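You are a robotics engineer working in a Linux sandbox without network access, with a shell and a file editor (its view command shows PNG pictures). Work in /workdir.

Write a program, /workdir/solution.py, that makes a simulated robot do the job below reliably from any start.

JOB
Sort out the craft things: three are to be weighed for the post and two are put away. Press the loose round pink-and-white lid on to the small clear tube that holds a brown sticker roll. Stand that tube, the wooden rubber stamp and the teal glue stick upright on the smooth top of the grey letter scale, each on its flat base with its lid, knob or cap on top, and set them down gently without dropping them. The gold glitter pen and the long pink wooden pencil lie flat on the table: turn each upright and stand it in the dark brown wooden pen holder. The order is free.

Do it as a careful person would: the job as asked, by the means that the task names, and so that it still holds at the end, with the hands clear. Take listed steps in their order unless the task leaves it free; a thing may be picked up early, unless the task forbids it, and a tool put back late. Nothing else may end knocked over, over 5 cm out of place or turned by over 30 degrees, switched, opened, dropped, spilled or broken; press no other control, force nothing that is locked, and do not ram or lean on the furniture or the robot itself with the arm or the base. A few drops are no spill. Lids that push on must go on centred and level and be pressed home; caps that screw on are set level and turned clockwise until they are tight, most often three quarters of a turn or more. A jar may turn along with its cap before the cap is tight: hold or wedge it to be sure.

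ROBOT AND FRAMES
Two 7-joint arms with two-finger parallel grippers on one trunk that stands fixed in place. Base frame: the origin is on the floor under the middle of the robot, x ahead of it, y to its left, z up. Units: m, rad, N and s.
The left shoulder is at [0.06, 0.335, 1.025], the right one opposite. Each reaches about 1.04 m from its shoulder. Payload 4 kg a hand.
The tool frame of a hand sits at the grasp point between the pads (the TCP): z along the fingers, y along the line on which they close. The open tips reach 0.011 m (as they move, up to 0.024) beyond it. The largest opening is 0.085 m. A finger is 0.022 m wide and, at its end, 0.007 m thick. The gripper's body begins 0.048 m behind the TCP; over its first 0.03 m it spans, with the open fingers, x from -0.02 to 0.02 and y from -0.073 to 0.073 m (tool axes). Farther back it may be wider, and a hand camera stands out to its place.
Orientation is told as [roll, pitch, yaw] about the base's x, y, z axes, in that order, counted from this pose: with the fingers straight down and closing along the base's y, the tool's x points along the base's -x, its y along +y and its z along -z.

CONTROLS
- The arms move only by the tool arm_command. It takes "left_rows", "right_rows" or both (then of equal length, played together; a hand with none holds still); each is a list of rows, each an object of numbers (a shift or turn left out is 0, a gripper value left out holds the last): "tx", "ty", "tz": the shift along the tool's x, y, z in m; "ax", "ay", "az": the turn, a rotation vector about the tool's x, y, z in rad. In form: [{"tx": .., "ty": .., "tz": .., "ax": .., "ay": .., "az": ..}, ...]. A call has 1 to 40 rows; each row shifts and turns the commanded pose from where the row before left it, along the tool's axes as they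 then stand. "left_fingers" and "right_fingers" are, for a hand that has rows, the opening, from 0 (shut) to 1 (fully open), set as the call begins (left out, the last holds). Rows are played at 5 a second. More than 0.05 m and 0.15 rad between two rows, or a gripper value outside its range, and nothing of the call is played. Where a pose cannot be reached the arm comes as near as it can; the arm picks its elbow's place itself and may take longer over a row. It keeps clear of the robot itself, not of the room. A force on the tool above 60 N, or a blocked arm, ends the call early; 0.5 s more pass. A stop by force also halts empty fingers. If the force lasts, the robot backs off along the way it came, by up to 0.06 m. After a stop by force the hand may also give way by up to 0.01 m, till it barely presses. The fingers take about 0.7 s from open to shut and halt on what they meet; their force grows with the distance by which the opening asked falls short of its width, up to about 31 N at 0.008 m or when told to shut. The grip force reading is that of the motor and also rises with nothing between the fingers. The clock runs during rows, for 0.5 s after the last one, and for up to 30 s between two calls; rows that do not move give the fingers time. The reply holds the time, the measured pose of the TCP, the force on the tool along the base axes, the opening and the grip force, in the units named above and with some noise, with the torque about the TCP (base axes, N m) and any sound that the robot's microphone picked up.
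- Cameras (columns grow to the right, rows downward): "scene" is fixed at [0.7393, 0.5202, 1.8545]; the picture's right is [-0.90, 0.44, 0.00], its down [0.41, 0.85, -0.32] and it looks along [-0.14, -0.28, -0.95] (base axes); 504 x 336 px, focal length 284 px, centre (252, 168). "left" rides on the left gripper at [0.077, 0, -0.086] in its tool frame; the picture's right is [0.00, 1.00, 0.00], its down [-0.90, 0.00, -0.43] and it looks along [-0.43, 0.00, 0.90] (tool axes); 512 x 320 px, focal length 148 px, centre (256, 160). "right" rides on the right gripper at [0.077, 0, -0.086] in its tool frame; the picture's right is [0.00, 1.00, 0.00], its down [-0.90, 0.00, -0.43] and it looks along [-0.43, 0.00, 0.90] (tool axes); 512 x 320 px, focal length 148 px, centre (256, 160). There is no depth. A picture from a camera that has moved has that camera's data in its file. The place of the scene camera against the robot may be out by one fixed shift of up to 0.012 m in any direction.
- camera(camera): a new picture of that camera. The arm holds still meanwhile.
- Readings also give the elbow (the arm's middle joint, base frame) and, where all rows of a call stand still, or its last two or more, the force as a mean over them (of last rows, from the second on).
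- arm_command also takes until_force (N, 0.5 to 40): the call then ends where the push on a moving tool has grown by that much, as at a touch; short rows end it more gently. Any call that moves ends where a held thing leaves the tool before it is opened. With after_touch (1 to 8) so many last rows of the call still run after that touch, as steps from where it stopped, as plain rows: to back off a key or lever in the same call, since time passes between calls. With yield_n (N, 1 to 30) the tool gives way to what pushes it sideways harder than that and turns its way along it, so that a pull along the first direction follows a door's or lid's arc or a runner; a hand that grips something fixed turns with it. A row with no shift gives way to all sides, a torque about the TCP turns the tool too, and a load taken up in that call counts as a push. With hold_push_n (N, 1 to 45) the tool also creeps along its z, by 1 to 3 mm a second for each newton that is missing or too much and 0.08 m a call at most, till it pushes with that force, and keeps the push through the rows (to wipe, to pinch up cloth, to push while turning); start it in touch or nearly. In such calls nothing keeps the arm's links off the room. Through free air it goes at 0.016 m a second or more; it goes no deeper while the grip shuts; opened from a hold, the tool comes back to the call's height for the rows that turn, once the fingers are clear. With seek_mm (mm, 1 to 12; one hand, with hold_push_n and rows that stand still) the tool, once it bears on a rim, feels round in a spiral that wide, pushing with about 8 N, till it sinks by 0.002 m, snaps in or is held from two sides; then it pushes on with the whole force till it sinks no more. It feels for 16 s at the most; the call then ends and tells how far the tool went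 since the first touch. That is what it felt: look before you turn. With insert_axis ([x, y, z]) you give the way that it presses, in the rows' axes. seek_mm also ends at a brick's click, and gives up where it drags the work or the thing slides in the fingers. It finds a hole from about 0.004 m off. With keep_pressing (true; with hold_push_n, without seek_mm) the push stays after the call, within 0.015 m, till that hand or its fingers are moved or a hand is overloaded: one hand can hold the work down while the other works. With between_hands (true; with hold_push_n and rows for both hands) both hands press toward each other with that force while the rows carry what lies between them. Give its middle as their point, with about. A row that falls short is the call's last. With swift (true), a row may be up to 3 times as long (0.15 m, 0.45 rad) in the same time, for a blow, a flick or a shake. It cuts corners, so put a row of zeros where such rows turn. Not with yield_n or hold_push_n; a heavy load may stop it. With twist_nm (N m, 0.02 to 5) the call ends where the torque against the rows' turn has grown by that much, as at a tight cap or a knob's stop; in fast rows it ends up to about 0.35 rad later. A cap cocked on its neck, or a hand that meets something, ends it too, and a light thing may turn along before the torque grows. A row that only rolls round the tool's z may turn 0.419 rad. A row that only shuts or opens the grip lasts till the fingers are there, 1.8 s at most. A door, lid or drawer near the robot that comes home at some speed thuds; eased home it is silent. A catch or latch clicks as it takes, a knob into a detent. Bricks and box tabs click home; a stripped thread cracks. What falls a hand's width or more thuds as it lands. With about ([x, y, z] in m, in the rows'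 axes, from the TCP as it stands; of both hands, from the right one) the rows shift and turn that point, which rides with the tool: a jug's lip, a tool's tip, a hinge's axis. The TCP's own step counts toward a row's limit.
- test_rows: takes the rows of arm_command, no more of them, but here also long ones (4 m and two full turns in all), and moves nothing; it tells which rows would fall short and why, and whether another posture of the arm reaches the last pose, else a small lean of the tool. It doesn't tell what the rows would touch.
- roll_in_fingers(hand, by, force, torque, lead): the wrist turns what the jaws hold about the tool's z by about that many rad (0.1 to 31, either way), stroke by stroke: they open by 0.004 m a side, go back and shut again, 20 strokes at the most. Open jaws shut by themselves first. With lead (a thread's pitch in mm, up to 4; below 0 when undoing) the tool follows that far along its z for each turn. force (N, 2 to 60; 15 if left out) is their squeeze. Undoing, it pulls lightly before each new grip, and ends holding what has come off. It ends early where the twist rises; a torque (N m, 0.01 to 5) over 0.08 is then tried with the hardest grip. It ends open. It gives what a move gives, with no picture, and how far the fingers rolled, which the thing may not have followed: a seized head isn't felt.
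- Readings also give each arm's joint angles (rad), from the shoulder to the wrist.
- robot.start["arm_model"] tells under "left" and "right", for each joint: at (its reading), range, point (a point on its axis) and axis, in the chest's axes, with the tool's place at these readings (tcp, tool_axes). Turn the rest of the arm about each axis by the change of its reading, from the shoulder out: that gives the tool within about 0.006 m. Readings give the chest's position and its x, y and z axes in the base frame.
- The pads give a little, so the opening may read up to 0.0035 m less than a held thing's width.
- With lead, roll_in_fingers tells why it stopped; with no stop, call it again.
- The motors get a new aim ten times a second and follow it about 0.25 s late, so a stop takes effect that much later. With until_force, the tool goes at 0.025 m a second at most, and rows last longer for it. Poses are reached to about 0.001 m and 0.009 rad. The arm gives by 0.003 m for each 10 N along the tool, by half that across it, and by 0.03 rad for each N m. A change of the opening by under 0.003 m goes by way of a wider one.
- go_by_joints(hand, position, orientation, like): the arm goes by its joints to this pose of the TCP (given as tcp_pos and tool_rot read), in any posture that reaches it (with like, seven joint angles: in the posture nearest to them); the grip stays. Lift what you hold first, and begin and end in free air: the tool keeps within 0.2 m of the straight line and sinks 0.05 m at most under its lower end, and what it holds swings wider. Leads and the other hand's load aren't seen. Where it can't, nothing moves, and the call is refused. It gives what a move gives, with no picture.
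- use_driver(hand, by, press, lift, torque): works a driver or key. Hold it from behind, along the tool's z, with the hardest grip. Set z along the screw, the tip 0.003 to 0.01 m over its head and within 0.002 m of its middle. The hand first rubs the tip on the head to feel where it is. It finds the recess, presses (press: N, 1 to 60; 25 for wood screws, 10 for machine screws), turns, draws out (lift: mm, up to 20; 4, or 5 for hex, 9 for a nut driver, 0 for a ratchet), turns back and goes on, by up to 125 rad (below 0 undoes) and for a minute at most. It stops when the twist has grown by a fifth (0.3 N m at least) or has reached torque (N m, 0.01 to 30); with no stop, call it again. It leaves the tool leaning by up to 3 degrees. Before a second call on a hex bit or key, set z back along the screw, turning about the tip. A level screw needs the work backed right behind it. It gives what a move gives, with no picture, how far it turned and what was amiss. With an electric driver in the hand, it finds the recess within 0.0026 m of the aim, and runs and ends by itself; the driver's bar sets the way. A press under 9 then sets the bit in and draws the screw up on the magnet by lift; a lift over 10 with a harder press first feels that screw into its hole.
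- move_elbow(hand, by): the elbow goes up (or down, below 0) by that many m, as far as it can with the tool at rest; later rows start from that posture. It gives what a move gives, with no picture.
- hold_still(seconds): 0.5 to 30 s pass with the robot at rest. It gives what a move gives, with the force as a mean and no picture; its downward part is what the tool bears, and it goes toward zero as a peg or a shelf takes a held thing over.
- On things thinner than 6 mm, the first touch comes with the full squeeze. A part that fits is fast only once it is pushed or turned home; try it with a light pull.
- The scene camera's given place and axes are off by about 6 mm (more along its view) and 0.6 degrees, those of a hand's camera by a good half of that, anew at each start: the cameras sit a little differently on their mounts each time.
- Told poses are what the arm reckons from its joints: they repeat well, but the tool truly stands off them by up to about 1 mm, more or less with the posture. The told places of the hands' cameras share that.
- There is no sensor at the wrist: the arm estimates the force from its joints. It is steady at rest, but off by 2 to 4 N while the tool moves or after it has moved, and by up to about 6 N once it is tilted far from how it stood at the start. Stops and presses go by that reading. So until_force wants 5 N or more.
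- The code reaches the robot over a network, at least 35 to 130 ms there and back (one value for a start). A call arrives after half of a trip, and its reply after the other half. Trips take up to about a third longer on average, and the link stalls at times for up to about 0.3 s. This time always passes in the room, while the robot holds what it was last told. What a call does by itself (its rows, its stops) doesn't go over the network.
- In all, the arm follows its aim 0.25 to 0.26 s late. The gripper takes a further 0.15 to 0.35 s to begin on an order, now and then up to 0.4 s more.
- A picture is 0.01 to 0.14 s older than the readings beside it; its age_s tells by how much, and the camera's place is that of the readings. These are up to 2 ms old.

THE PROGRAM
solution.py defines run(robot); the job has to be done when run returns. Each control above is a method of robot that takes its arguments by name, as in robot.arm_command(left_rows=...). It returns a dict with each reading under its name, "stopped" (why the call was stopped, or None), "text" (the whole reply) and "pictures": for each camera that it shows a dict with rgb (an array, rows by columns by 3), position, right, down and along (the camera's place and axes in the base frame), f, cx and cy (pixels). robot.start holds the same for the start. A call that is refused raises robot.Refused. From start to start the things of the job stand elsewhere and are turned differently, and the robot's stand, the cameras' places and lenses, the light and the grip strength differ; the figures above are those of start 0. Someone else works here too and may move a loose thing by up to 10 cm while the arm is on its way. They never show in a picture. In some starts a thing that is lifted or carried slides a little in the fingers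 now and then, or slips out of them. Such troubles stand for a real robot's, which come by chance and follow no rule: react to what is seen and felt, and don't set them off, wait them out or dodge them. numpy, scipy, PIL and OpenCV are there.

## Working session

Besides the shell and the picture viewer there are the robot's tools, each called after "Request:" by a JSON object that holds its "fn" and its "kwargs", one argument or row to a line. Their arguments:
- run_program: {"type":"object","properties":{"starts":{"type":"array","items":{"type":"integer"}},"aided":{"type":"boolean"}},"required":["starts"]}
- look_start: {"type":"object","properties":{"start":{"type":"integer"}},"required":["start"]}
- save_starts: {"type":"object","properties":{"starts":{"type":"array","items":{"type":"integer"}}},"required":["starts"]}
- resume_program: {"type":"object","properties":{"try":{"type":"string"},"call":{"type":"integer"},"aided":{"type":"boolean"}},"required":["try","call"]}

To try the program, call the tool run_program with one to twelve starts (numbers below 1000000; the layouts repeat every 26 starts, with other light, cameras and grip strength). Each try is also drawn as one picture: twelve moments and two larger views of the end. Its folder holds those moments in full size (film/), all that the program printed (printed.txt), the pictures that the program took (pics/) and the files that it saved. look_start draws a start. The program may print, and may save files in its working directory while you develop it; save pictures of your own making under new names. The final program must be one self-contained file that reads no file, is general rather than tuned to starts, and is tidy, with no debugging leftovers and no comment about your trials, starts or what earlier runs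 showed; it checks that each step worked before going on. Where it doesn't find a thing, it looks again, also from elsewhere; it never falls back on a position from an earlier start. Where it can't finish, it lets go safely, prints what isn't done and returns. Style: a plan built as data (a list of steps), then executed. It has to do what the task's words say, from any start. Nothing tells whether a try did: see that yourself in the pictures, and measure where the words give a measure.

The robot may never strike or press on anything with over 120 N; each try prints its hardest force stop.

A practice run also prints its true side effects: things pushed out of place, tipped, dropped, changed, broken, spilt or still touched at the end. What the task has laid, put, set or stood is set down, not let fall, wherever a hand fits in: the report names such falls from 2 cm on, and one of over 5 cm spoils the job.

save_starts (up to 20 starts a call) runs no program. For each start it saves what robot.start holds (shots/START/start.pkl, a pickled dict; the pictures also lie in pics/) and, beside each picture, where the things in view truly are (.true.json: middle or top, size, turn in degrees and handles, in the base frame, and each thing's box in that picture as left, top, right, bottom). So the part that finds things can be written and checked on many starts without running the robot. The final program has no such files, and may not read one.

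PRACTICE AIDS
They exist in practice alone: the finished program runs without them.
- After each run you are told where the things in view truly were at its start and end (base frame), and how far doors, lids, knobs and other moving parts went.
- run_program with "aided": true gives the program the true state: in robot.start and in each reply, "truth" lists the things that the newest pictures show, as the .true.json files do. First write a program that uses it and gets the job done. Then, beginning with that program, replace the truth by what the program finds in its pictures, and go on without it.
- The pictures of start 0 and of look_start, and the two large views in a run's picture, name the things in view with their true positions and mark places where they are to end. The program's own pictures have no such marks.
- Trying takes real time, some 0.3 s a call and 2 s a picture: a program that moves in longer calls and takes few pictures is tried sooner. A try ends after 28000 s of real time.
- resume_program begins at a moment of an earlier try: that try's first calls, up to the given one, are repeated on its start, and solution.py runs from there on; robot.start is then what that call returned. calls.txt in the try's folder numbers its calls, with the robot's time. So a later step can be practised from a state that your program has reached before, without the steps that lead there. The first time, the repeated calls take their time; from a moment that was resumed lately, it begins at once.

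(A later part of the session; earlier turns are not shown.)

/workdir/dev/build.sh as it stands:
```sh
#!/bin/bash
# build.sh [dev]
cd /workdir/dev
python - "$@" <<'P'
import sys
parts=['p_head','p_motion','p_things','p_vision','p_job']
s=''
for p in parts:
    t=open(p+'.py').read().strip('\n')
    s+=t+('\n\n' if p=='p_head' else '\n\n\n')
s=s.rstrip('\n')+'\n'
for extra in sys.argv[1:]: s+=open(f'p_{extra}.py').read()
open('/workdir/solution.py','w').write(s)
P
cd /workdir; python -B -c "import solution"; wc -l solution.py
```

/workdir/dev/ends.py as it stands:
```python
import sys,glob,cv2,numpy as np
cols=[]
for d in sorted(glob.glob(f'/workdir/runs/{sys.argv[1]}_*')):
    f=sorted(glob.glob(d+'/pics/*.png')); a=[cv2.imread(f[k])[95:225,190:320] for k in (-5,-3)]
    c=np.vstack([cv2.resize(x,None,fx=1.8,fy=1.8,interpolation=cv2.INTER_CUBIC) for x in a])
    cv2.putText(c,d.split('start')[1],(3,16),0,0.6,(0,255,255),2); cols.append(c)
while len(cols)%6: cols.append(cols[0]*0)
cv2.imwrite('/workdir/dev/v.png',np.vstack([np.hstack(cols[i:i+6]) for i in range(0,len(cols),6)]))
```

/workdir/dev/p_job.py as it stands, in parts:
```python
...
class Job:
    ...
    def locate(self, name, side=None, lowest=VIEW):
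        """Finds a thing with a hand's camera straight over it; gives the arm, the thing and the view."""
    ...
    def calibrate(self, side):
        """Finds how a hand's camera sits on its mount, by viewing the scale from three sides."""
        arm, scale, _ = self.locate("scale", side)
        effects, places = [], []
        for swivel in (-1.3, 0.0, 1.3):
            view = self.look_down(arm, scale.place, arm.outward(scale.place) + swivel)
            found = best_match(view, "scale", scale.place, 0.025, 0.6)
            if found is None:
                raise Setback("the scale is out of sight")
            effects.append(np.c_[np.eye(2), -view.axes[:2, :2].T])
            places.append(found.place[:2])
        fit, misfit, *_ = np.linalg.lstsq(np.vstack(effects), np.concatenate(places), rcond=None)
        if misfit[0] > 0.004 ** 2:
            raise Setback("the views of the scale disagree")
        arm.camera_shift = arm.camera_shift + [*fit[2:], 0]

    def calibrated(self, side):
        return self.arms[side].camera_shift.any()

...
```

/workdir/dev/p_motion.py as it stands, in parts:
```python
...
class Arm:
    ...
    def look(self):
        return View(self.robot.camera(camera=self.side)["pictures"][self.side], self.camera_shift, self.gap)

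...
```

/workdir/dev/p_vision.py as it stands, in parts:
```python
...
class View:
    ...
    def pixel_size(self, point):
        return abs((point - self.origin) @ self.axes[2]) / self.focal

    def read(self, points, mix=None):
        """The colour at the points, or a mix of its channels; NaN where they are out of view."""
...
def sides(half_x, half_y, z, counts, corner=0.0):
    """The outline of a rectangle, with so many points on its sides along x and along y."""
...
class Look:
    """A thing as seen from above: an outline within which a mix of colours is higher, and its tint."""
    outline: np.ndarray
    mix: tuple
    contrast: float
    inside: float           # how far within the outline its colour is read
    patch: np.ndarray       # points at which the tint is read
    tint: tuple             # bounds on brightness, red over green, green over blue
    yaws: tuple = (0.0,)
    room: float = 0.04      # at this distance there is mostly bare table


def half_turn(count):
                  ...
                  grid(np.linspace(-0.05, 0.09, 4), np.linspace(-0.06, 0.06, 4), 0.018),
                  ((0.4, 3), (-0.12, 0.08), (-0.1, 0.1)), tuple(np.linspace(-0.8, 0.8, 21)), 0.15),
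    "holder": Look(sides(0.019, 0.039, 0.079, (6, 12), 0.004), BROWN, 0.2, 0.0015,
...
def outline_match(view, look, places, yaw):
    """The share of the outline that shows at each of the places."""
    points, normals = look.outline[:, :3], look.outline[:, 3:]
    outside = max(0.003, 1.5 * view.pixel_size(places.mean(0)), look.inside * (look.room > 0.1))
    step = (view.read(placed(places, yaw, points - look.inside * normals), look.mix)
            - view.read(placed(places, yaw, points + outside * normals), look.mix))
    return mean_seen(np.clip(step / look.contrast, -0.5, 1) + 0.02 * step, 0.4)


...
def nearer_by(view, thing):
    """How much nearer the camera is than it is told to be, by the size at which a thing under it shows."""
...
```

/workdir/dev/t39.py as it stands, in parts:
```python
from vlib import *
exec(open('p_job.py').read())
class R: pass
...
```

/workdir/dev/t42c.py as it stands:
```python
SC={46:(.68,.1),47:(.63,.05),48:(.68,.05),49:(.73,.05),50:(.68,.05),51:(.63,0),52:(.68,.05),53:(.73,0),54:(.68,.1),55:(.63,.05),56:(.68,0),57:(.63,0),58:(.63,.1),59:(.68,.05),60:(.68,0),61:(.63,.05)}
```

```bash
cd /workdir; export OMP_NUM_THREADS=1 OPENBLAS_NUM_THREADS=1; python dev/ends.py 037; cat dev/p_log.py; cat dev/rep.sh; cat dev/t43.py; cat dev/pics.py
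```

```text
# DEV LOGGING
import pickle, sys, time
NAMES={'sticker tube':'tube','sticker tube lid':'lid','rubber stamp':'stamp','glue stick':'glue stick','glitter pen':'glitter pen','pencil':'pencil','letter scale':'scale','pen holder':'holder','book charm pen':'charm'}
def true_things(r):
    t=r.get('truth') or []; t=t['things'] if isinstance(t,dict) else t
    return {NAMES[x['name']]:x for x in t if 'centre' in x and x['name'] in NAMES}
def tplace(n,x): return np.array([*x['centre'][:2],x['foot_top_z'][0]])-(0.005*bearing(np.radians(x['yaw'])) if n=='glitter pen' else 0)
class Proxy:
    def __init__(s,robot): s.r=robot; s.start=robot.start; s.Refused=robot.Refused; s.known=true_things(robot.start); s.n=0; s.t=0; s.last={}
    def __getattr__(s,k): return getattr(s.r,k)
    def arm_command(s,**k):
        r=s.r.arm_command(**k); s.t=r['time_s']; s.last=r
        h=[l for l in r['text'].splitlines() if l.startswith('heard')]
        w=[l for l in r['text'].splitlines() if 'out of reach' in l]
        if w: log('SHORT',w[0][:150],stack())
        if h: log('HEARD',h,stack())
        if r['stopped'] and 'until_force' in k and 'pick' in stack()[0]: log('touched',stack())
        if r['stopped'] and 'until_force' not in k: log('STOPPED',r['stopped'],stack())
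        return r
    def go_by_joints(s,**k):
        try: r=s.r.go_by_joints(**k)
        except s.Refused as e: log('NOJOINTS',k['hand'],e,JOB.arms[k['hand']].joints); raise
        s.t=r['time_s']; s.last=r
        if r['stopped']: log('STOPPED joints',r['stopped'])
        return r
    def camera(s,camera,tag=None):
        r=s.r.camera(camera=camera); t=true_things(r); st=stack()
        for n in t:
            if n in s.known and tag is None and n not in s.touched and np.linalg.norm(np.subtract(t[n]['centre'],s.known[n]['centre']))>0.006: log('MOVED',n,s.known[n]['centre'],t[n]['centre'],t[n]['tilt'],st)
        s.known.update(t); s.touched-=set(t) if tag is None else set()
        pickle.dump(dict(cam=camera,tag=tag or st[0],name=st[1],pic=r['pictures'][camera],reading={k:v for k,v in s.last.items() if k not in('pictures','text','truth')},truth=dict(s.known),seen=list(t),shift=JOB.arms[camera].camera_shift if camera!='scene' else None),open(f'shot{s.n:03d}.pkl','wb')); s.n+=1
        return r
    touched=set()
def stack():
    f=sys._getframe(2); out=[]; name=None
    while f:
        if f.f_code.co_name in('locate','pick','stow','weigh','close_tube','calibrate','sketch','leads','on_scale','recover','let_go','touch','grip','park'):
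            out.append(f.f_code.co_name); name=name or f.f_locals.get('name')
        f=f.f_back
    return '<'.join(out[:2]),name
def log(*a): print(f'{PROXY.t:6.1f} #{PROXY.n}',*a)
def wrapm(n,after=None,before=None):
    f=getattr(Job,n)
    def g(self,*a,**k):
        if before: before(self,*a)
        r=f(self,*a,**k)
        if after: after(self,r,*a)
        return r
    setattr(Job,n,g)
def _loc(j,r,name,*a):
    n='tube' if name=='closed tube' else name; x=PROXY.known.get(n)
    if x:
        e=(r[1].place-tplace(n,x))[:2]*1000; dy=np.degrees(wrap(r[1].yaw-np.radians(x['yaw']+(90 if n in('scale','holder') else 0))))
        if n!='glitter pen': dy=(dy+90)%180-90
        if n in('lid','tube','glue stick'): dy=0
        log('BADLOC' if (np.linalg.norm(e)>3.5 and r[0].camera_shift.any()) or abs(dy)>4 else 'loc',name,r[0].side,e.round(1),round(dy,1))
def _inhand(j,tag):
    arm,name,*_=j.grasp; n='tube' if name=='closed tube' else name
    PROXY.touched|={n,'lid'} if n=='tube' else {n}
    if not PROXY.known: return
    x=true_things(PROXY.camera(arm.side,tag)).get(n)
    if not x: return log('unseen',name,tag,arm.gap)
    v=((np.array(x['centre'])-arm.place)@arm.axes*1000).round(1)
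    if tag=='gripped': j.v=v
    extra=('off tube',(np.subtract(x['centre'],PROXY.known['tube']['centre'])*1000).round()) if n=='lid' else ()
    log('SLID' if np.linalg.norm(v-j.v)>3.2 else 'held',name,tag,'gap',arm.gap,v,x['centre'],'tilt',x['tilt'],*extra)
wrapm('locate',_loc)
wrapm('pick',lambda j,r,*a:_inhand(j,'gripped'))
wrapm('check_grip',before=lambda j:_inhand(j,'check'))
wrapm('let_go',before=lambda j,*a:j.grasp[1]=='lid' and _inhand(j,'pressed'))
wrapm('calibrate',lambda j,r,side:log('shift',side,(j.arms[side].camera_shift*1000).round(1)))
wrapm('sketch',lambda j,r:log('sketch',[n for n in LOOSE+('scale','holder') if n not in j.things or n in PROXY.known and np.linalg.norm(j.things[n].place-tplace(n,PROXY.known[n]))>0.035]))
PREPARE=[s._replace(skill=getattr(Job,s.skill.__name__)) for s in PREPARE]
_init=Job.__init__
def init(self,robot):
    global JOB; JOB=self; _init(self,robot)
Job.__init__=init
_ww=area_over_wall
def area_over_wall(*a):
    r=_ww(*a); K=PROXY.known; h=np.array(K['holder']['centre']) if K else 0
    log('warm',round(r*1e6),[(n[:3],((K[n]['centre']-h)*1000).round().astype(int).tolist(),K[n]['tilt'],K[n]['yaw']) for n in ('glitter pen','pencil','charm') if n in K and K[n]['centre'][2]>0.79]); return r
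_run=run
def run(robot):
    global PROXY
    sys.stdout=open('out.txt','w',buffering=1); PROXY=Proxy(robot); _run(PROXY)
#!/bin/bash
for d in /workdir/runs/$1_*; do echo "== $(basename $d): warm $(grep warm $d/out.txt | awk '{printf "%d ",$4}') $(grep warm $d/out.txt | tail -1 | cut -d[ -f2- | tr -d "'()") lid $(grep 'lid pressed' $d/out.txt | sed 's/.*off tube//' | tr '\n' ' ')"; grep -v -E " (loc|held|warm|shift) |sketch \[\]|heard: snap|The job is done" $d/out.txt | cut -c1-170 | head -${2:-14}; done
from pics import *
from t42c import SC
for d in sorted(glob.glob('/workdir/runs/03[67]_*')):
    n=int(d.split('start')[1]); c=np.array([*SC[n],TABLE]); out={}
    for name,p in pics(d.split('/')[-1]):
        if 'scene' in name or np.linalg.norm(np.array(p['position'][:2])-c[:2])>0.03 or p['along'][2]>-0.98: continue
        cam=name[4:]
        if len(out.setdefault(cam,[]))>=4: continue
        v=View(p,gap=0.085); m=matches(v,'scale',c,0.025)
        out[cam].append((round(m[0][0],2),round(float(nearer_by(v,m[0][1]))*1000,1)))
    print(n,[(k,min(x[0] for x in v),[x[1] for x in v]) for k,v in out.items()])
from vlib import *
import json
def pics(run):
    for f in sorted(glob.glob(f'/workdir/runs/{run}/pics/*.png')):
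        j=json.load(open(f[:-3]+'json')); j['rgb']=cv2.imread(f)[...,::-1].copy(); yield f.split('/')[-1][:-4],j
```

View /workdir/dev/v.png

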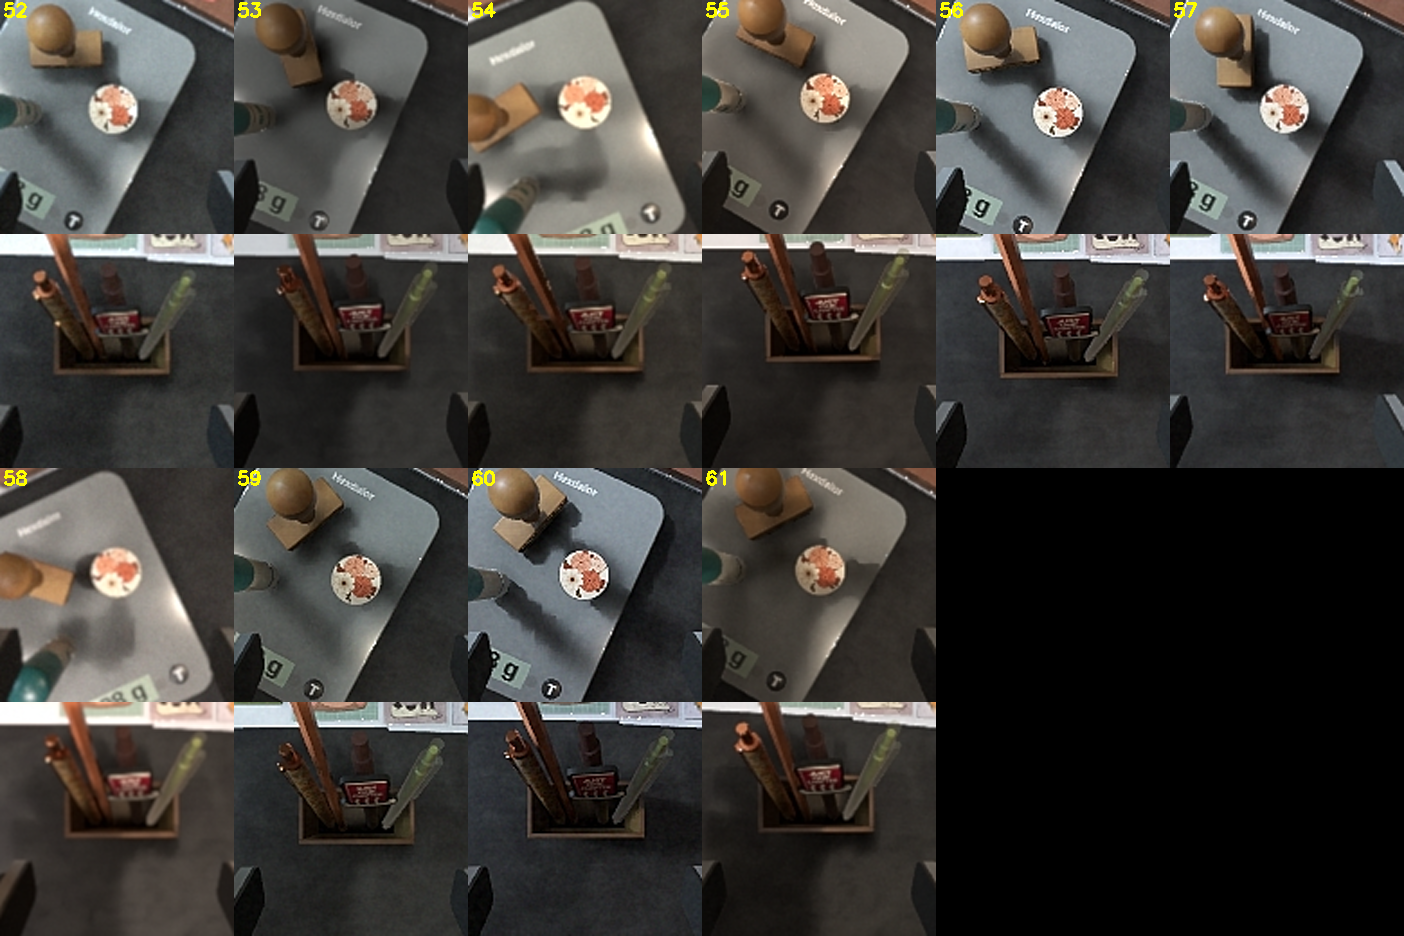

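```bash
cd /workdir/dev; python - <<'P'
import re
s=open('p_vision.py').read()
s=s.replace("    outside = max(0.003, 1.5 * view.pixel_size(places.mean(0)), look.inside * (look.room > 0.1))\n",
            "    outside = max(look.outside, 1.5 * view.pixel_size(places.mean(0)))\n")
s=s.replace("    room: float = 0.04      # at this distance there is mostly bare table\n",
            "    room: float = 0.04      # at this distance there is mostly bare table\n    outside: float = 0.003  # how far beyond the outline the table's colour is read\n")
s=s.replace("tuple(np.linspace(-0.8, 0.8, 21)), 0.15),","tuple(np.linspace(-0.8, 0.8, 21)), 0.15, 0.008),")
open('p_vision.py','w').write(s)
j=open('p_job.py').read()
open('p_job.v4','w').write(j)
old='''        """Finds how a hand's camera sits on its mount, by viewing the scale from three sides."""
        arm, scale, _ = self.locate("scale", side)
'''
new='''        """Finds how a hand's camera sits on its mount, by the scale's size and by viewing it from three sides."""
        arm, scale, view = self.locate("scale", side)
        arm.camera_shift = arm.camera_shift + [0, 0, nearer_by(view, scale)]
'''
assert old in j
j=j.replace(old,new)
j=j.replace("return self.arms[side].camera_shift.any()","return self.arms[side].camera_shift[:2].any()")
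open('p_job.py','w').write(j)
l=open('p_log.py').read()
l=l.replace("r[0].camera_shift.any()","r[0].camera_shift[:2].any()")
open('p_log.py','w').write(l)
P
grep -n "outside" p_vision.py p_things.py; tail -12 p_vision.py; cd /workdir; dev/build.sh; export OMP_NUM_THREADS=1 OPENBLAS_NUM_THREADS=1; cd dev; cat vlib.py | head -30; python t43.py
```

```text
p_vision.py:22:    """One within the bounds, falling to zero at this distance outside them."""
p_vision.py:117:    outside: float = 0.003  # how far beyond the outline the table's colour is read
p_vision.py:169:    outside = max(look.outside, 1.5 * view.pixel_size(places.mean(0)))
p_vision.py:171:            - view.read(placed(places, yaw, points + outside * normals), look.mix))

def brightness_in(view, holder, half):
    """How bright the mouth of the holder is in the half with this sign of y."""
    points = grid(np.linspace(-0.012, 0.012, 12), half * np.linspace(0.005, 0.032, 14), HOLDER_RIM - TABLE)
    return mean_seen(view.read(placed(holder.place[None], holder.yaw, points)[0], BRIGHT))


def area_over_wall(view, holder, half):
    """How much sticks out of a half of the holder over its far wall, in square metres."""
    points = grid(np.arange(0.023, 0.05, 0.001), half * np.arange(0.012, 0.065, 0.001), HOLDER_RIM - TABLE)
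    colours = view.read(placed(holder.place[None], holder.yaw, points)[0])
    return 1e-6 * np.sum(np.isfinite(colours[:, 0]) & ~is_table(colours))
1041 solution.py
import sys; sys.path.insert(0,'/workdir/dev')
from data import *
for f in ('p_head','p_motion','p_things','p_vision'): exec(compile(open(f'/workdir/dev/{f}.py').read(),f,'exec'))
def tpos(n,x):
    p=np.array([*x['centre'][:2],x['foot_top_z'][0]])
    return p-(0.005*bearing(np.radians(x['yaw'])) if n=='glitter pen' else 0), np.radians(x['yaw']+(90 if n in('scale','holder') else 0))
46 [('left', 1.02, [0.6, 0.4, 1.0, 1.3]), ('right', 1.02, [1.3, 0.8, 1.1, 1.5])]
47 [('left', 1.02, [-3.3, -4.0, -3.9, -3.4]), ('right', 1.02, [5.1, 4.5, 4.5, 4.6])]
48 [('left', 1.02, [0.6, 0.6, 0.8, 0.8]), ('right', 1.02, [1.6, 1.7, 1.9, 2.0])]
49 [('left', 1.02, [-3.8, -4.1, -3.9, -3.4]), ('right', 1.02, [-1.5, -1.3, -1.8, -1.4])]
50 [('left', 1.02, [4.4, 4.6, 4.6, 4.1]), ('right', 1.02, [-5.4, -5.5, -5.3, -5.2])]
51 [('left', 1.02, [-9.0, -9.2, -9.5, -9.9]), ('right', 1.02, [-0.1, -0.1, 0.4, -0.6])]
52 [('left', 1.02, [4.5, 4.1, 4.7, 4.4]), ('right', 1.02, [-1.8, -2.0, -2.0, -2.2])]
53 [('left', 1.02, [4.2, 4.1, 4.2, 4.3]), ('right', 1.02, [-0.5, -0.8, -0.8, -1.1])]
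54 [('left', 1.02, [9.3, 9.6, 9.4, 9.5]), ('right', 1.02, [1.3, 1.1, 1.5, 1.9])]
55 [('left', 1.02, [-3.2, -3.5, -3.4, -3.8]), ('right', 1.02, [-2.9, -2.9, -2.9, -3.1])]
56 [('left', 1.02, [-4.9, -4.6, -4.7, -5.1]), ('right', 1.02, [1.2, 0.8, 1.3, 1.3])]
57 [('left', 1.02, [1.8, 1.8, 1.6, 1.2]), ('right', 1.02, [-4.7, -4.4, -4.4, -4.7])]
58 [('left', 1.02, [0.9, 0.5, 0.6, 0.7]), ('right', 1.02, [-3.5, -3.9, -3.5, -3.2])]
59 [('left', 1.02, [-8.7, -8.4, -8.3, -8.1]), ('right', 1.02, [-1.0, -1.4, -1.1, -0.7])]
60 [('left', 1.02, [-7.4, -7.2, -7.2, -7.1]), ('right', 1.02, [1.0, 0.6, 0.0, 0.4])]
61 [('left', 1.02, [-0.8, 1.0, -0.5, -1.2]), ('right', 1.02, [-1.5, -1.3, -1.6, -1.9])]
```

```bash
cd /workdir; dev/build.sh log
```

```text
1128 solution.py
```

Request:
{"fn": "run_program", "kwargs": {
  "starts": [54,51,59],
  "aided": true
}}

```text
start 54: the program ran to its end; ended at 375 s after 192 calls; force stops 0; side effects: none; picture: runs/038_start54/film.png
truly, at the start (base frame, m): sticker tube middle [0.65, -0.07, 0.776], turned -90.0 degrees; rubber stamp middle [0.785, 0.323, 0.789], turned 118.0 degrees; letter scale pan top [0.698, 0.1, 0.768], turned -90.0 degrees; glue stick middle [0.736, 0.428, 0.798], turned 82.0 degrees; glitter pen middle [0.602, -0.209, 0.756], turned -136.0 degrees; pen holder top [0.73, -0.2, 0.753], turned -90.0 degrees; pencil middle [0.629, 0.479, 0.754], turned -1.0 degrees; letter scale middle [0.68, 0.1, 0.759], turned -90.0 degrees; letter scale tare button middle [0.594, 0.045, 0.769], slid to -0.0 (shut 0.0, open 0.002); sticker roll middle [0.65, -0.07, 0.776], turned -90.0 degrees; book charm pen middle [0.738, -0.209, 0.828], turned -160.0 degrees; gel pen middle [0.74, -0.233, 0.824], turned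 170.0 degrees; pen holder middle [0.73, -0.2, 0.789], turned -90.0 degrees; sticker tube lid middle [0.75, -0.07, 0.753], turned -90.0 degrees
truly, at the end (base frame, m): sticker tube middle [0.7, 0.06, 0.794], turned -83.0 degrees; rubber stamp middle [0.725, 0.122, 0.807], turned 101.0 degrees; letter scale pan top [0.698, 0.1, 0.768], turned -90.0 degrees; glue stick middle [0.661, 0.131, 0.816], turned 56.0 degrees; glitter pen middle [0.735, -0.173, 0.82], turned -166.0 degrees; pen holder top [0.728, -0.2, 0.753], turned -88.0 degrees; pencil middle [0.746, -0.182, 0.846], turned -168.0 degrees
truly, parts that move: letter scale tare button slides from 0 (shut) to 2 (open) mm: -0 at the start, -0 to -0 on the way, -0 at the end; pen button slides from 0 (shut) to 4 (open) mm: -0 at the start, -0 to -0 on the way, -0 at the end; stapler arm turns from 0 (shut) to 9 (open) degrees: -0 at the start, -0 to -0 on the way, -0 at the end

start 51: the program ran to its end; ended at 352 s after 188 calls; force stops 0; side effects: none; picture: runs/038_start51/film.png
truly, at the start (base frame, m): sticker tube middle [0.6, -0.17, 0.776], turned -90.0 degrees; rubber stamp middle [0.513, 0.303, 0.789], turned 135.0 degrees; letter scale pan top [0.648, 0.0, 0.768], turned -90.0 degrees; glue stick middle [0.712, 0.359, 0.798], turned -3.0 degrees; glitter pen middle [0.549, -0.51, 0.756], turned -49.0 degrees; pen holder top [0.68, -0.3, 0.753], turned -90.0 degrees; pencil middle [0.592, 0.447, 0.754], turned -87.0 degrees; sticker roll middle [0.6, -0.17, 0.776], turned -90.0 degrees; book charm pen middle [0.688, -0.31, 0.828], turned -160.0 degrees; gel pen middle [0.69, -0.333, 0.824], turned 170.0 degrees; letter scale tare button middle [0.544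, -0.055, 0.769], slid to -0.0 (shut 0.0, open 0.002); pen holder middle [0.68, -0.3, 0.789], turned -90.0 degrees; sticker tube lid middle [0.7, -0.17, 0.753], turned -90.0 degrees; letter scale middle [0.63, 0.0, 0.759], turned -90.0 degrees; wrapped craft mat middle [0.831, -0.189, 0.751], turned -91.0 degrees; bear sticky note pack middle [0.826, -0.28, 0.752], turned -90.0 degrees
truly, at the end (base frame, m): sticker tube middle [0.651, -0.042, 0.794], turned -81.0 degrees; rubber stamp middle [0.678, 0.019, 0.807], turned 112.0 degrees; letter scale pan top [0.648, 0.0, 0.768], turned -90.0 degrees; glue stick middle [0.611, 0.028, 0.816], turned -34.0 degrees; glitter pen middle [0.686, -0.275, 0.821], turned -169.0 degrees; pen holder top [0.679, -0.3, 0.753], turned -89.0 degrees; pencil middle [0.697, -0.287, 0.846], turned -168.0 degrees; gel pen middle [0.69, -0.333, 0.824], turned 170.0 degrees; book charm pen middle [0.687, -0.309, 0.828], turned -157.0 degrees
truly, parts that move: letter scale tare button slides from 0 (shut) to 2 (open) mm: -0 at the start, -0 to -0 on the way, -0 at the end; pen button slides from 0 (shut) to 4 (open) mm: -0 at the start, -0 to -0 on the way, -0 at the end; stapler arm turns from 0 (shut) to 9 (open) degrees: -0 at the start, -0 to -0 on the way, -0 at the end

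start 59: the program ran to its end; ended at 359 s after 204 calls; force stops 0; side effects: none; picture: runs/038_start59/film.png
truly, at the start (base frame, m): sticker tube middle [0.65, -0.12, 0.776], turned -90.0 degrees; rubber stamp middle [0.652, 0.229, 0.789], turned 170.0 degrees; letter scale pan top [0.698, 0.05, 0.768], turned -90.0 degrees; glue stick middle [0.571, 0.231, 0.798], turned -142.0 degrees; glitter pen middle [0.568, -0.237, 0.756], turned -137.0 degrees; pen holder top [0.73, -0.25, 0.753], turned -90.0 degrees; pencil middle [0.654, 0.439, 0.754], turned 34.0 degrees; sticker roll middle [0.65, -0.12, 0.776], turned -90.0 degrees; letter scale tare button middle [0.594, -0.005, 0.769], slid to -0.0 (shut 0.0, open 0.002); book charm pen middle [0.738, -0.26, 0.828], turned -160.0 degrees; gel pen middle [0.74, -0.283, 0.824], turned 170.0 degrees; letter scale middle [0.68, 0.05, 0.759], turned -90.0 degrees; pen holder middle [0.73, -0.25, 0.789], turned -90.0 degrees
truly, at the end (base frame, m): sticker tube middle [0.698, 0.008, 0.794], turned -82.0 degrees; rubber stamp middle [0.727, 0.071, 0.807], turned 159.0 degrees; letter scale pan top [0.698, 0.05, 0.768], turned -90.0 degrees; glue stick middle [0.662, 0.08, 0.816], turned -153.0 degrees; glitter pen middle [0.737, -0.223, 0.821], turned -167.0 degrees; pen holder top [0.73, -0.25, 0.753], turned -90.0 degrees; pencil middle [0.748, -0.233, 0.846], turned 13.0 degrees
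truly, parts that move: letter scale tare button slides from 0 (shut) to 2 (open) mm: -0 at the start, -0 to -0 on the way, -0 at the end; pen button slides from 0 (shut) to 4 (open) mm: -0 at the start, -0 to -0 on the way, -0 at the end; stapler arm turns from 0 (shut) to 9 (open) degrees: -0 at the start, -0 to -0 on the way, -0 at the end
```

```bash
cd /workdir; dev/rep.sh 038; for d in runs/038_*; do echo $d; grep -E " (loc|shift|BADLOC) " $d/out.txt | cut -d' ' -f2- | awk '{$1="";$2="";print}' | tr '\n' ';' | cut -c1-1400; echo; done
```

```text
== 038_start51: warm 0 0 442 428 748 766 726  gli, [7, 25, 32], 83, -169.0, pen, [18, 13, 57], 78, -168.0, cha, [8, -9, 39], 74, -157.0] lid  [ 0.  0. 29.] 
 124.9 #27 unseen closed tube gripped 0.0335
 126.4 #28 unseen closed tube check 0.0335
 128.4 #29 unseen closed tube check 0.0335
 132.1 #30 unseen closed tube check 0.0335
== 038_start54: warm 0 0 493 506 887 881 852  gli, [6, 27, 31], 83, -166.0, pen, [17, 18, 57], 79, -168.0, cha, [8, -8, 39], 74, -156.0] lid  [ 0.  1. 29.] 
== 038_start59: warm 1 0 459 457 456 822 836 826  gli, [7, 27, 32], 84, -167.0, pen, [18, 17, 57], 106, 13.0, cha, [8, -9, 39], 74, -158.0] lid  [ 0.  0. 29.] 
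  70.2 #11 BADLOC glitter pen right [2. 3.] -0.2
 148.6 #33 BADLOC glitter pen right [2.  3.5] -0.7
 209.2 #41 MOVED pencil [0.654, 0.439, 0.754] [0.682, 0.354, 0.754] 128 ('pick<stow', 'pencil')
stand the pencil in the holder: the pencil is no longer under the hand
runs/038_start51
  loc scale left [-1. -1.8] -0.2;  shift left [-2.3 -1.3 -8.7];  loc scale right [ 4.5 -1.7] -0.2;  shift right [-0.5 3.8 0.3];  loc holder right [-0.3 -1.9] -0.4;  loc glitter pen right [ 1.6 -1.2] -0.6;  loc lid right [ 0.2 -2.2] 0;  loc tube right [ 0.1 -1.7] 0;  loc stamp left [-0.8 -0.2] -0.1;  loc glue stick left [-1.1 1.1] 0;  loc pencil left [-0.6 -1.4] -0.1;  loc tube right [-0.1 -1.8] 0;  loc lid right [ 0.2 -1.1] 0;  loc scale right [ 0.7 -1.5] -0.3;  loc closed tube right [-0.4 -1.3] 0;  loc holder right [-0.6 -1.8] -0.7;  loc glitter pen right [-0.4 -0.9] -0.1;  loc holder right [-0.1 -2. ] -1.0;  loc holder right [-0.4 -1.5] -1.2;  loc pencil left [-0.6 -0.5] 0.0;  loc holder right [-0.3 -1.4] -0.8;  loc scale right [ 0.7 -1.7] -0.2;  loc stamp left [-1. -0.1] -0.2;  loc scale right [ 0.3 -1.4] -0.2;  loc glue stick left [-1.2 0.8] 0;  loc holder right [-0.4 -1.1] -1.1;  loc holder right [-0.7 -1.4] -0.8;

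runs/038_start54
  loc scale left [1.9 1.6] 0.2;  shift left [1. 1.5 9.1];  loc scale right [-3.6 0.7] 0.0;  shift right [-0.1 -1.9 1. ];  loc holder right [-2. 1.] -0.1;  loc glitter pen right [-1.6 2.1] 1.1;  loc tube right [-1.9 0.8] 0;  loc lid right [-1.9 0.8] 0;  loc stamp left [0.3 1.5] 0.3;  loc glue stick left [-0.2 1.3] 0;  loc pencil left [0.4 1.4] 0.4;  loc tube right [-1.7 1. ] 0;  loc lid right [-1.9 0.9] 0;  loc scale left [0.6 1.4] 0.3;  loc closed tube right [-1.7 0.6] 0;  loc holder right [-1.6 1.1] -0.1;  loc glitter pen right [-1.9 1.3] 0.7;  loc holder right [-2.3 1.1] -0.9;  loc holder right [-2.1 1.2] -0.9;  loc pencil left [1.4 1.2] 0.4;  loc holder right [-2.2 1.4] -1.1;  loc scale left [-0. 1.5] 0.2;  loc stamp left [-0. 0.8] 0.3;  loc scale left [0.4 1.3] 0.2;  loc glue stick left [-0.1 1.4] 0;  loc holder right [-2.1 1.2] -1.3;  loc holder right [-2.3 1.4] -0.8;

runs/038_start59
  loc scale left [-2.1 0.8] 0.2;  shift left [ 1.5 -2.2 -7.9];  loc scale right [-1. -2.7] -0.3;  shift right [-3.3 -1.9 -0.9];  loc holder right [1.8 0.6] -0.3;  BADLOC glitter pen right [2. 3.] -0.2;  loc tube right [1.6 0.5] 0;  loc lid right [1.6 0.7] 0;  loc stamp left [ 0.1 -0.5] 0.4;  loc glue stick left [0. 0.5] 0;  loc pencil left [1. 0.6] 0.7;  loc tube right [1.5 0.7] 0;  loc lid right [1.4 0.4] 0;  loc scale right [1.1 0.7] -0.3;  loc closed tube right [1.1 0.3] 0;  loc holder right [1.5 0.8] -0.3;  BADLOC glitter pen right [2. 3.5] -0.7;  loc holder right [2. 0.3] -0.4;  loc holder right [2. 0.7] -0.7;  loc pencil left [1.1 0.4] 0.5;  loc holder right [1.9 0.7] -0.2;  loc pencil left [0.4 0.7] 0.4;  loc holder right [2.5 0.4] -0.3;  loc scale left [ 0.3 -0.3] 0.0;  loc stamp left [-0. -0.4] 0.3;  loc scale right [0.8 1.1] -0.2;  loc glue stick left [ 0.3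 -0. ] 0;  loc holder right [2.2 0.5] -0.5;  loc holder right [2.6 0.6] -0.4;
```

```bash
cd /workdir; dev/build.sh; awk 'length>120{print FILENAME": "FNR}' solution.py; python - <<'P'
import ast,re,collections
s=open('/workdir/solution.py').read()
t=ast.parse(s)
names=set()
for n in ast.walk(t):
    if isinstance(n,(ast.FunctionDef,ast.ClassDef)): names.add(n.name)
    elif isinstance(n,ast.Name) and isinstance(n.ctx,ast.Store): names.add(n.id)
    elif isinstance(n,ast.alias): names.add((n.asname or n.name).split('.')[0])
    elif isinstance(n,ast.Attribute) and isinstance(n.ctx,ast.Store): names.add(n.attr)
words=collections.Counter(re.findall(r'[A-Za-z_]\w*',s))
print('used once:',[n for n in names if words[n]<2])
P
grep -n -i -E "truth|open\(|pickle|start [0-9]|debug|todo" solution.py; diff solution.py dev/solution_v036.py; cp solution.py dev/solution_v039.py; cat dev/p_exp.py | head -60
```

```text
1041 solution.py
used once: []
434d433
<     outside: float = 0.003  # how far beyond the outline the table's colour is read
444c443
<                   ((0.4, 3), (-0.12, 0.08), (-0.1, 0.1)), tuple(np.linspace(-0.8, 0.8, 21)), 0.15, 0.008),
---
>                   ((0.4, 3), (-0.12, 0.08), (-0.1, 0.1)), tuple(np.linspace(-0.8, 0.8, 21)), 0.15),
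486c485
<     outside = max(look.outside, 1.5 * view.pixel_size(places.mean(0)))
---
>     outside = max(0.003, 1.5 * view.pixel_size(places.mean(0)))
608,616d606
< def nearer_by(view, thing):
<     """How much nearer the camera is than it is told to be, by the size at which a thing under it shows."""
<     look = LOOKS[thing.name]
<     points, normals = (look.outline[:, k:k + 3] @ turn(thing.yaw * UP).T for k in (0, 3))
<     offsets, strength = view.edges(thing.place + points, normals, look.mix, 0.012)
<     share = np.median((offsets / (np.sum(points * normals, axis=1) + offsets))[strength >= np.median(strength) / 2])
<     return share * view.focal * view.pixel_size(thing.place + points.mean(0))
< 
< 
763,765c753,754
<         """Finds how a hand's camera sits on its mount, by the scale's size and by viewing it from three sides."""
<         arm, scale, view = self.locate("scale", side)
<         arm.camera_shift = arm.camera_shift + [0, 0, nearer_by(view, scale)]
---
>         """Finds how a hand's camera sits on its mount, by viewing the scale from three sides."""
>         arm, scale, _ = self.locate("scale", side)
780c769
<         return self.arms[side].camera_shift[:2].any()
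---
>         return self.arms[side].camera_shift.any()


def run(robot):
    job=Job(robot); arm=job.arms['right']; rng=np.random.default_rng(1)
    def truth():
        t=robot.camera(camera='right')['truth']; t=t['things'] if isinstance(t,dict) else t
        return {x['name']:x for x in t if 'centre' in x}
    for lean,h,back in CASES:
      out=[]
      T=truth(); c=at_height(T['sticker tube lid']['centre'],TABLE); hd=arm.outward(c)
      for dx,dz in ((0,0),(0.003,0),(0.006,-0.001),(-0.003,0.001)):
        axes=attitude(hd,lean)
        place=c+(h+dz)*UP-back*axes[:,2]+dx*bearing(hd)
        arm.move((place+0.02*UP,axes),(place,axes),gap=0.055,step=0.015,within=0.001)
        arm.heard=''; gap=arm.grip(0); a=arm.heard; arm.heard=''; arm.grip(0.055)
        out.append((dx,round(gap*1000,1),a[7:],arm.heard[7:]))
      print(lean,h,back,out,arm.joints[4:6])
      arm.rise(0.84)
CASES=[(0.45,0.024,0.006),(0.45,0.024,0.014),(0.6,0.024,0.006),(0.6,0.022,0.013),(0.7,0.021,0.011),(0.85,0.024,0.006)]
```

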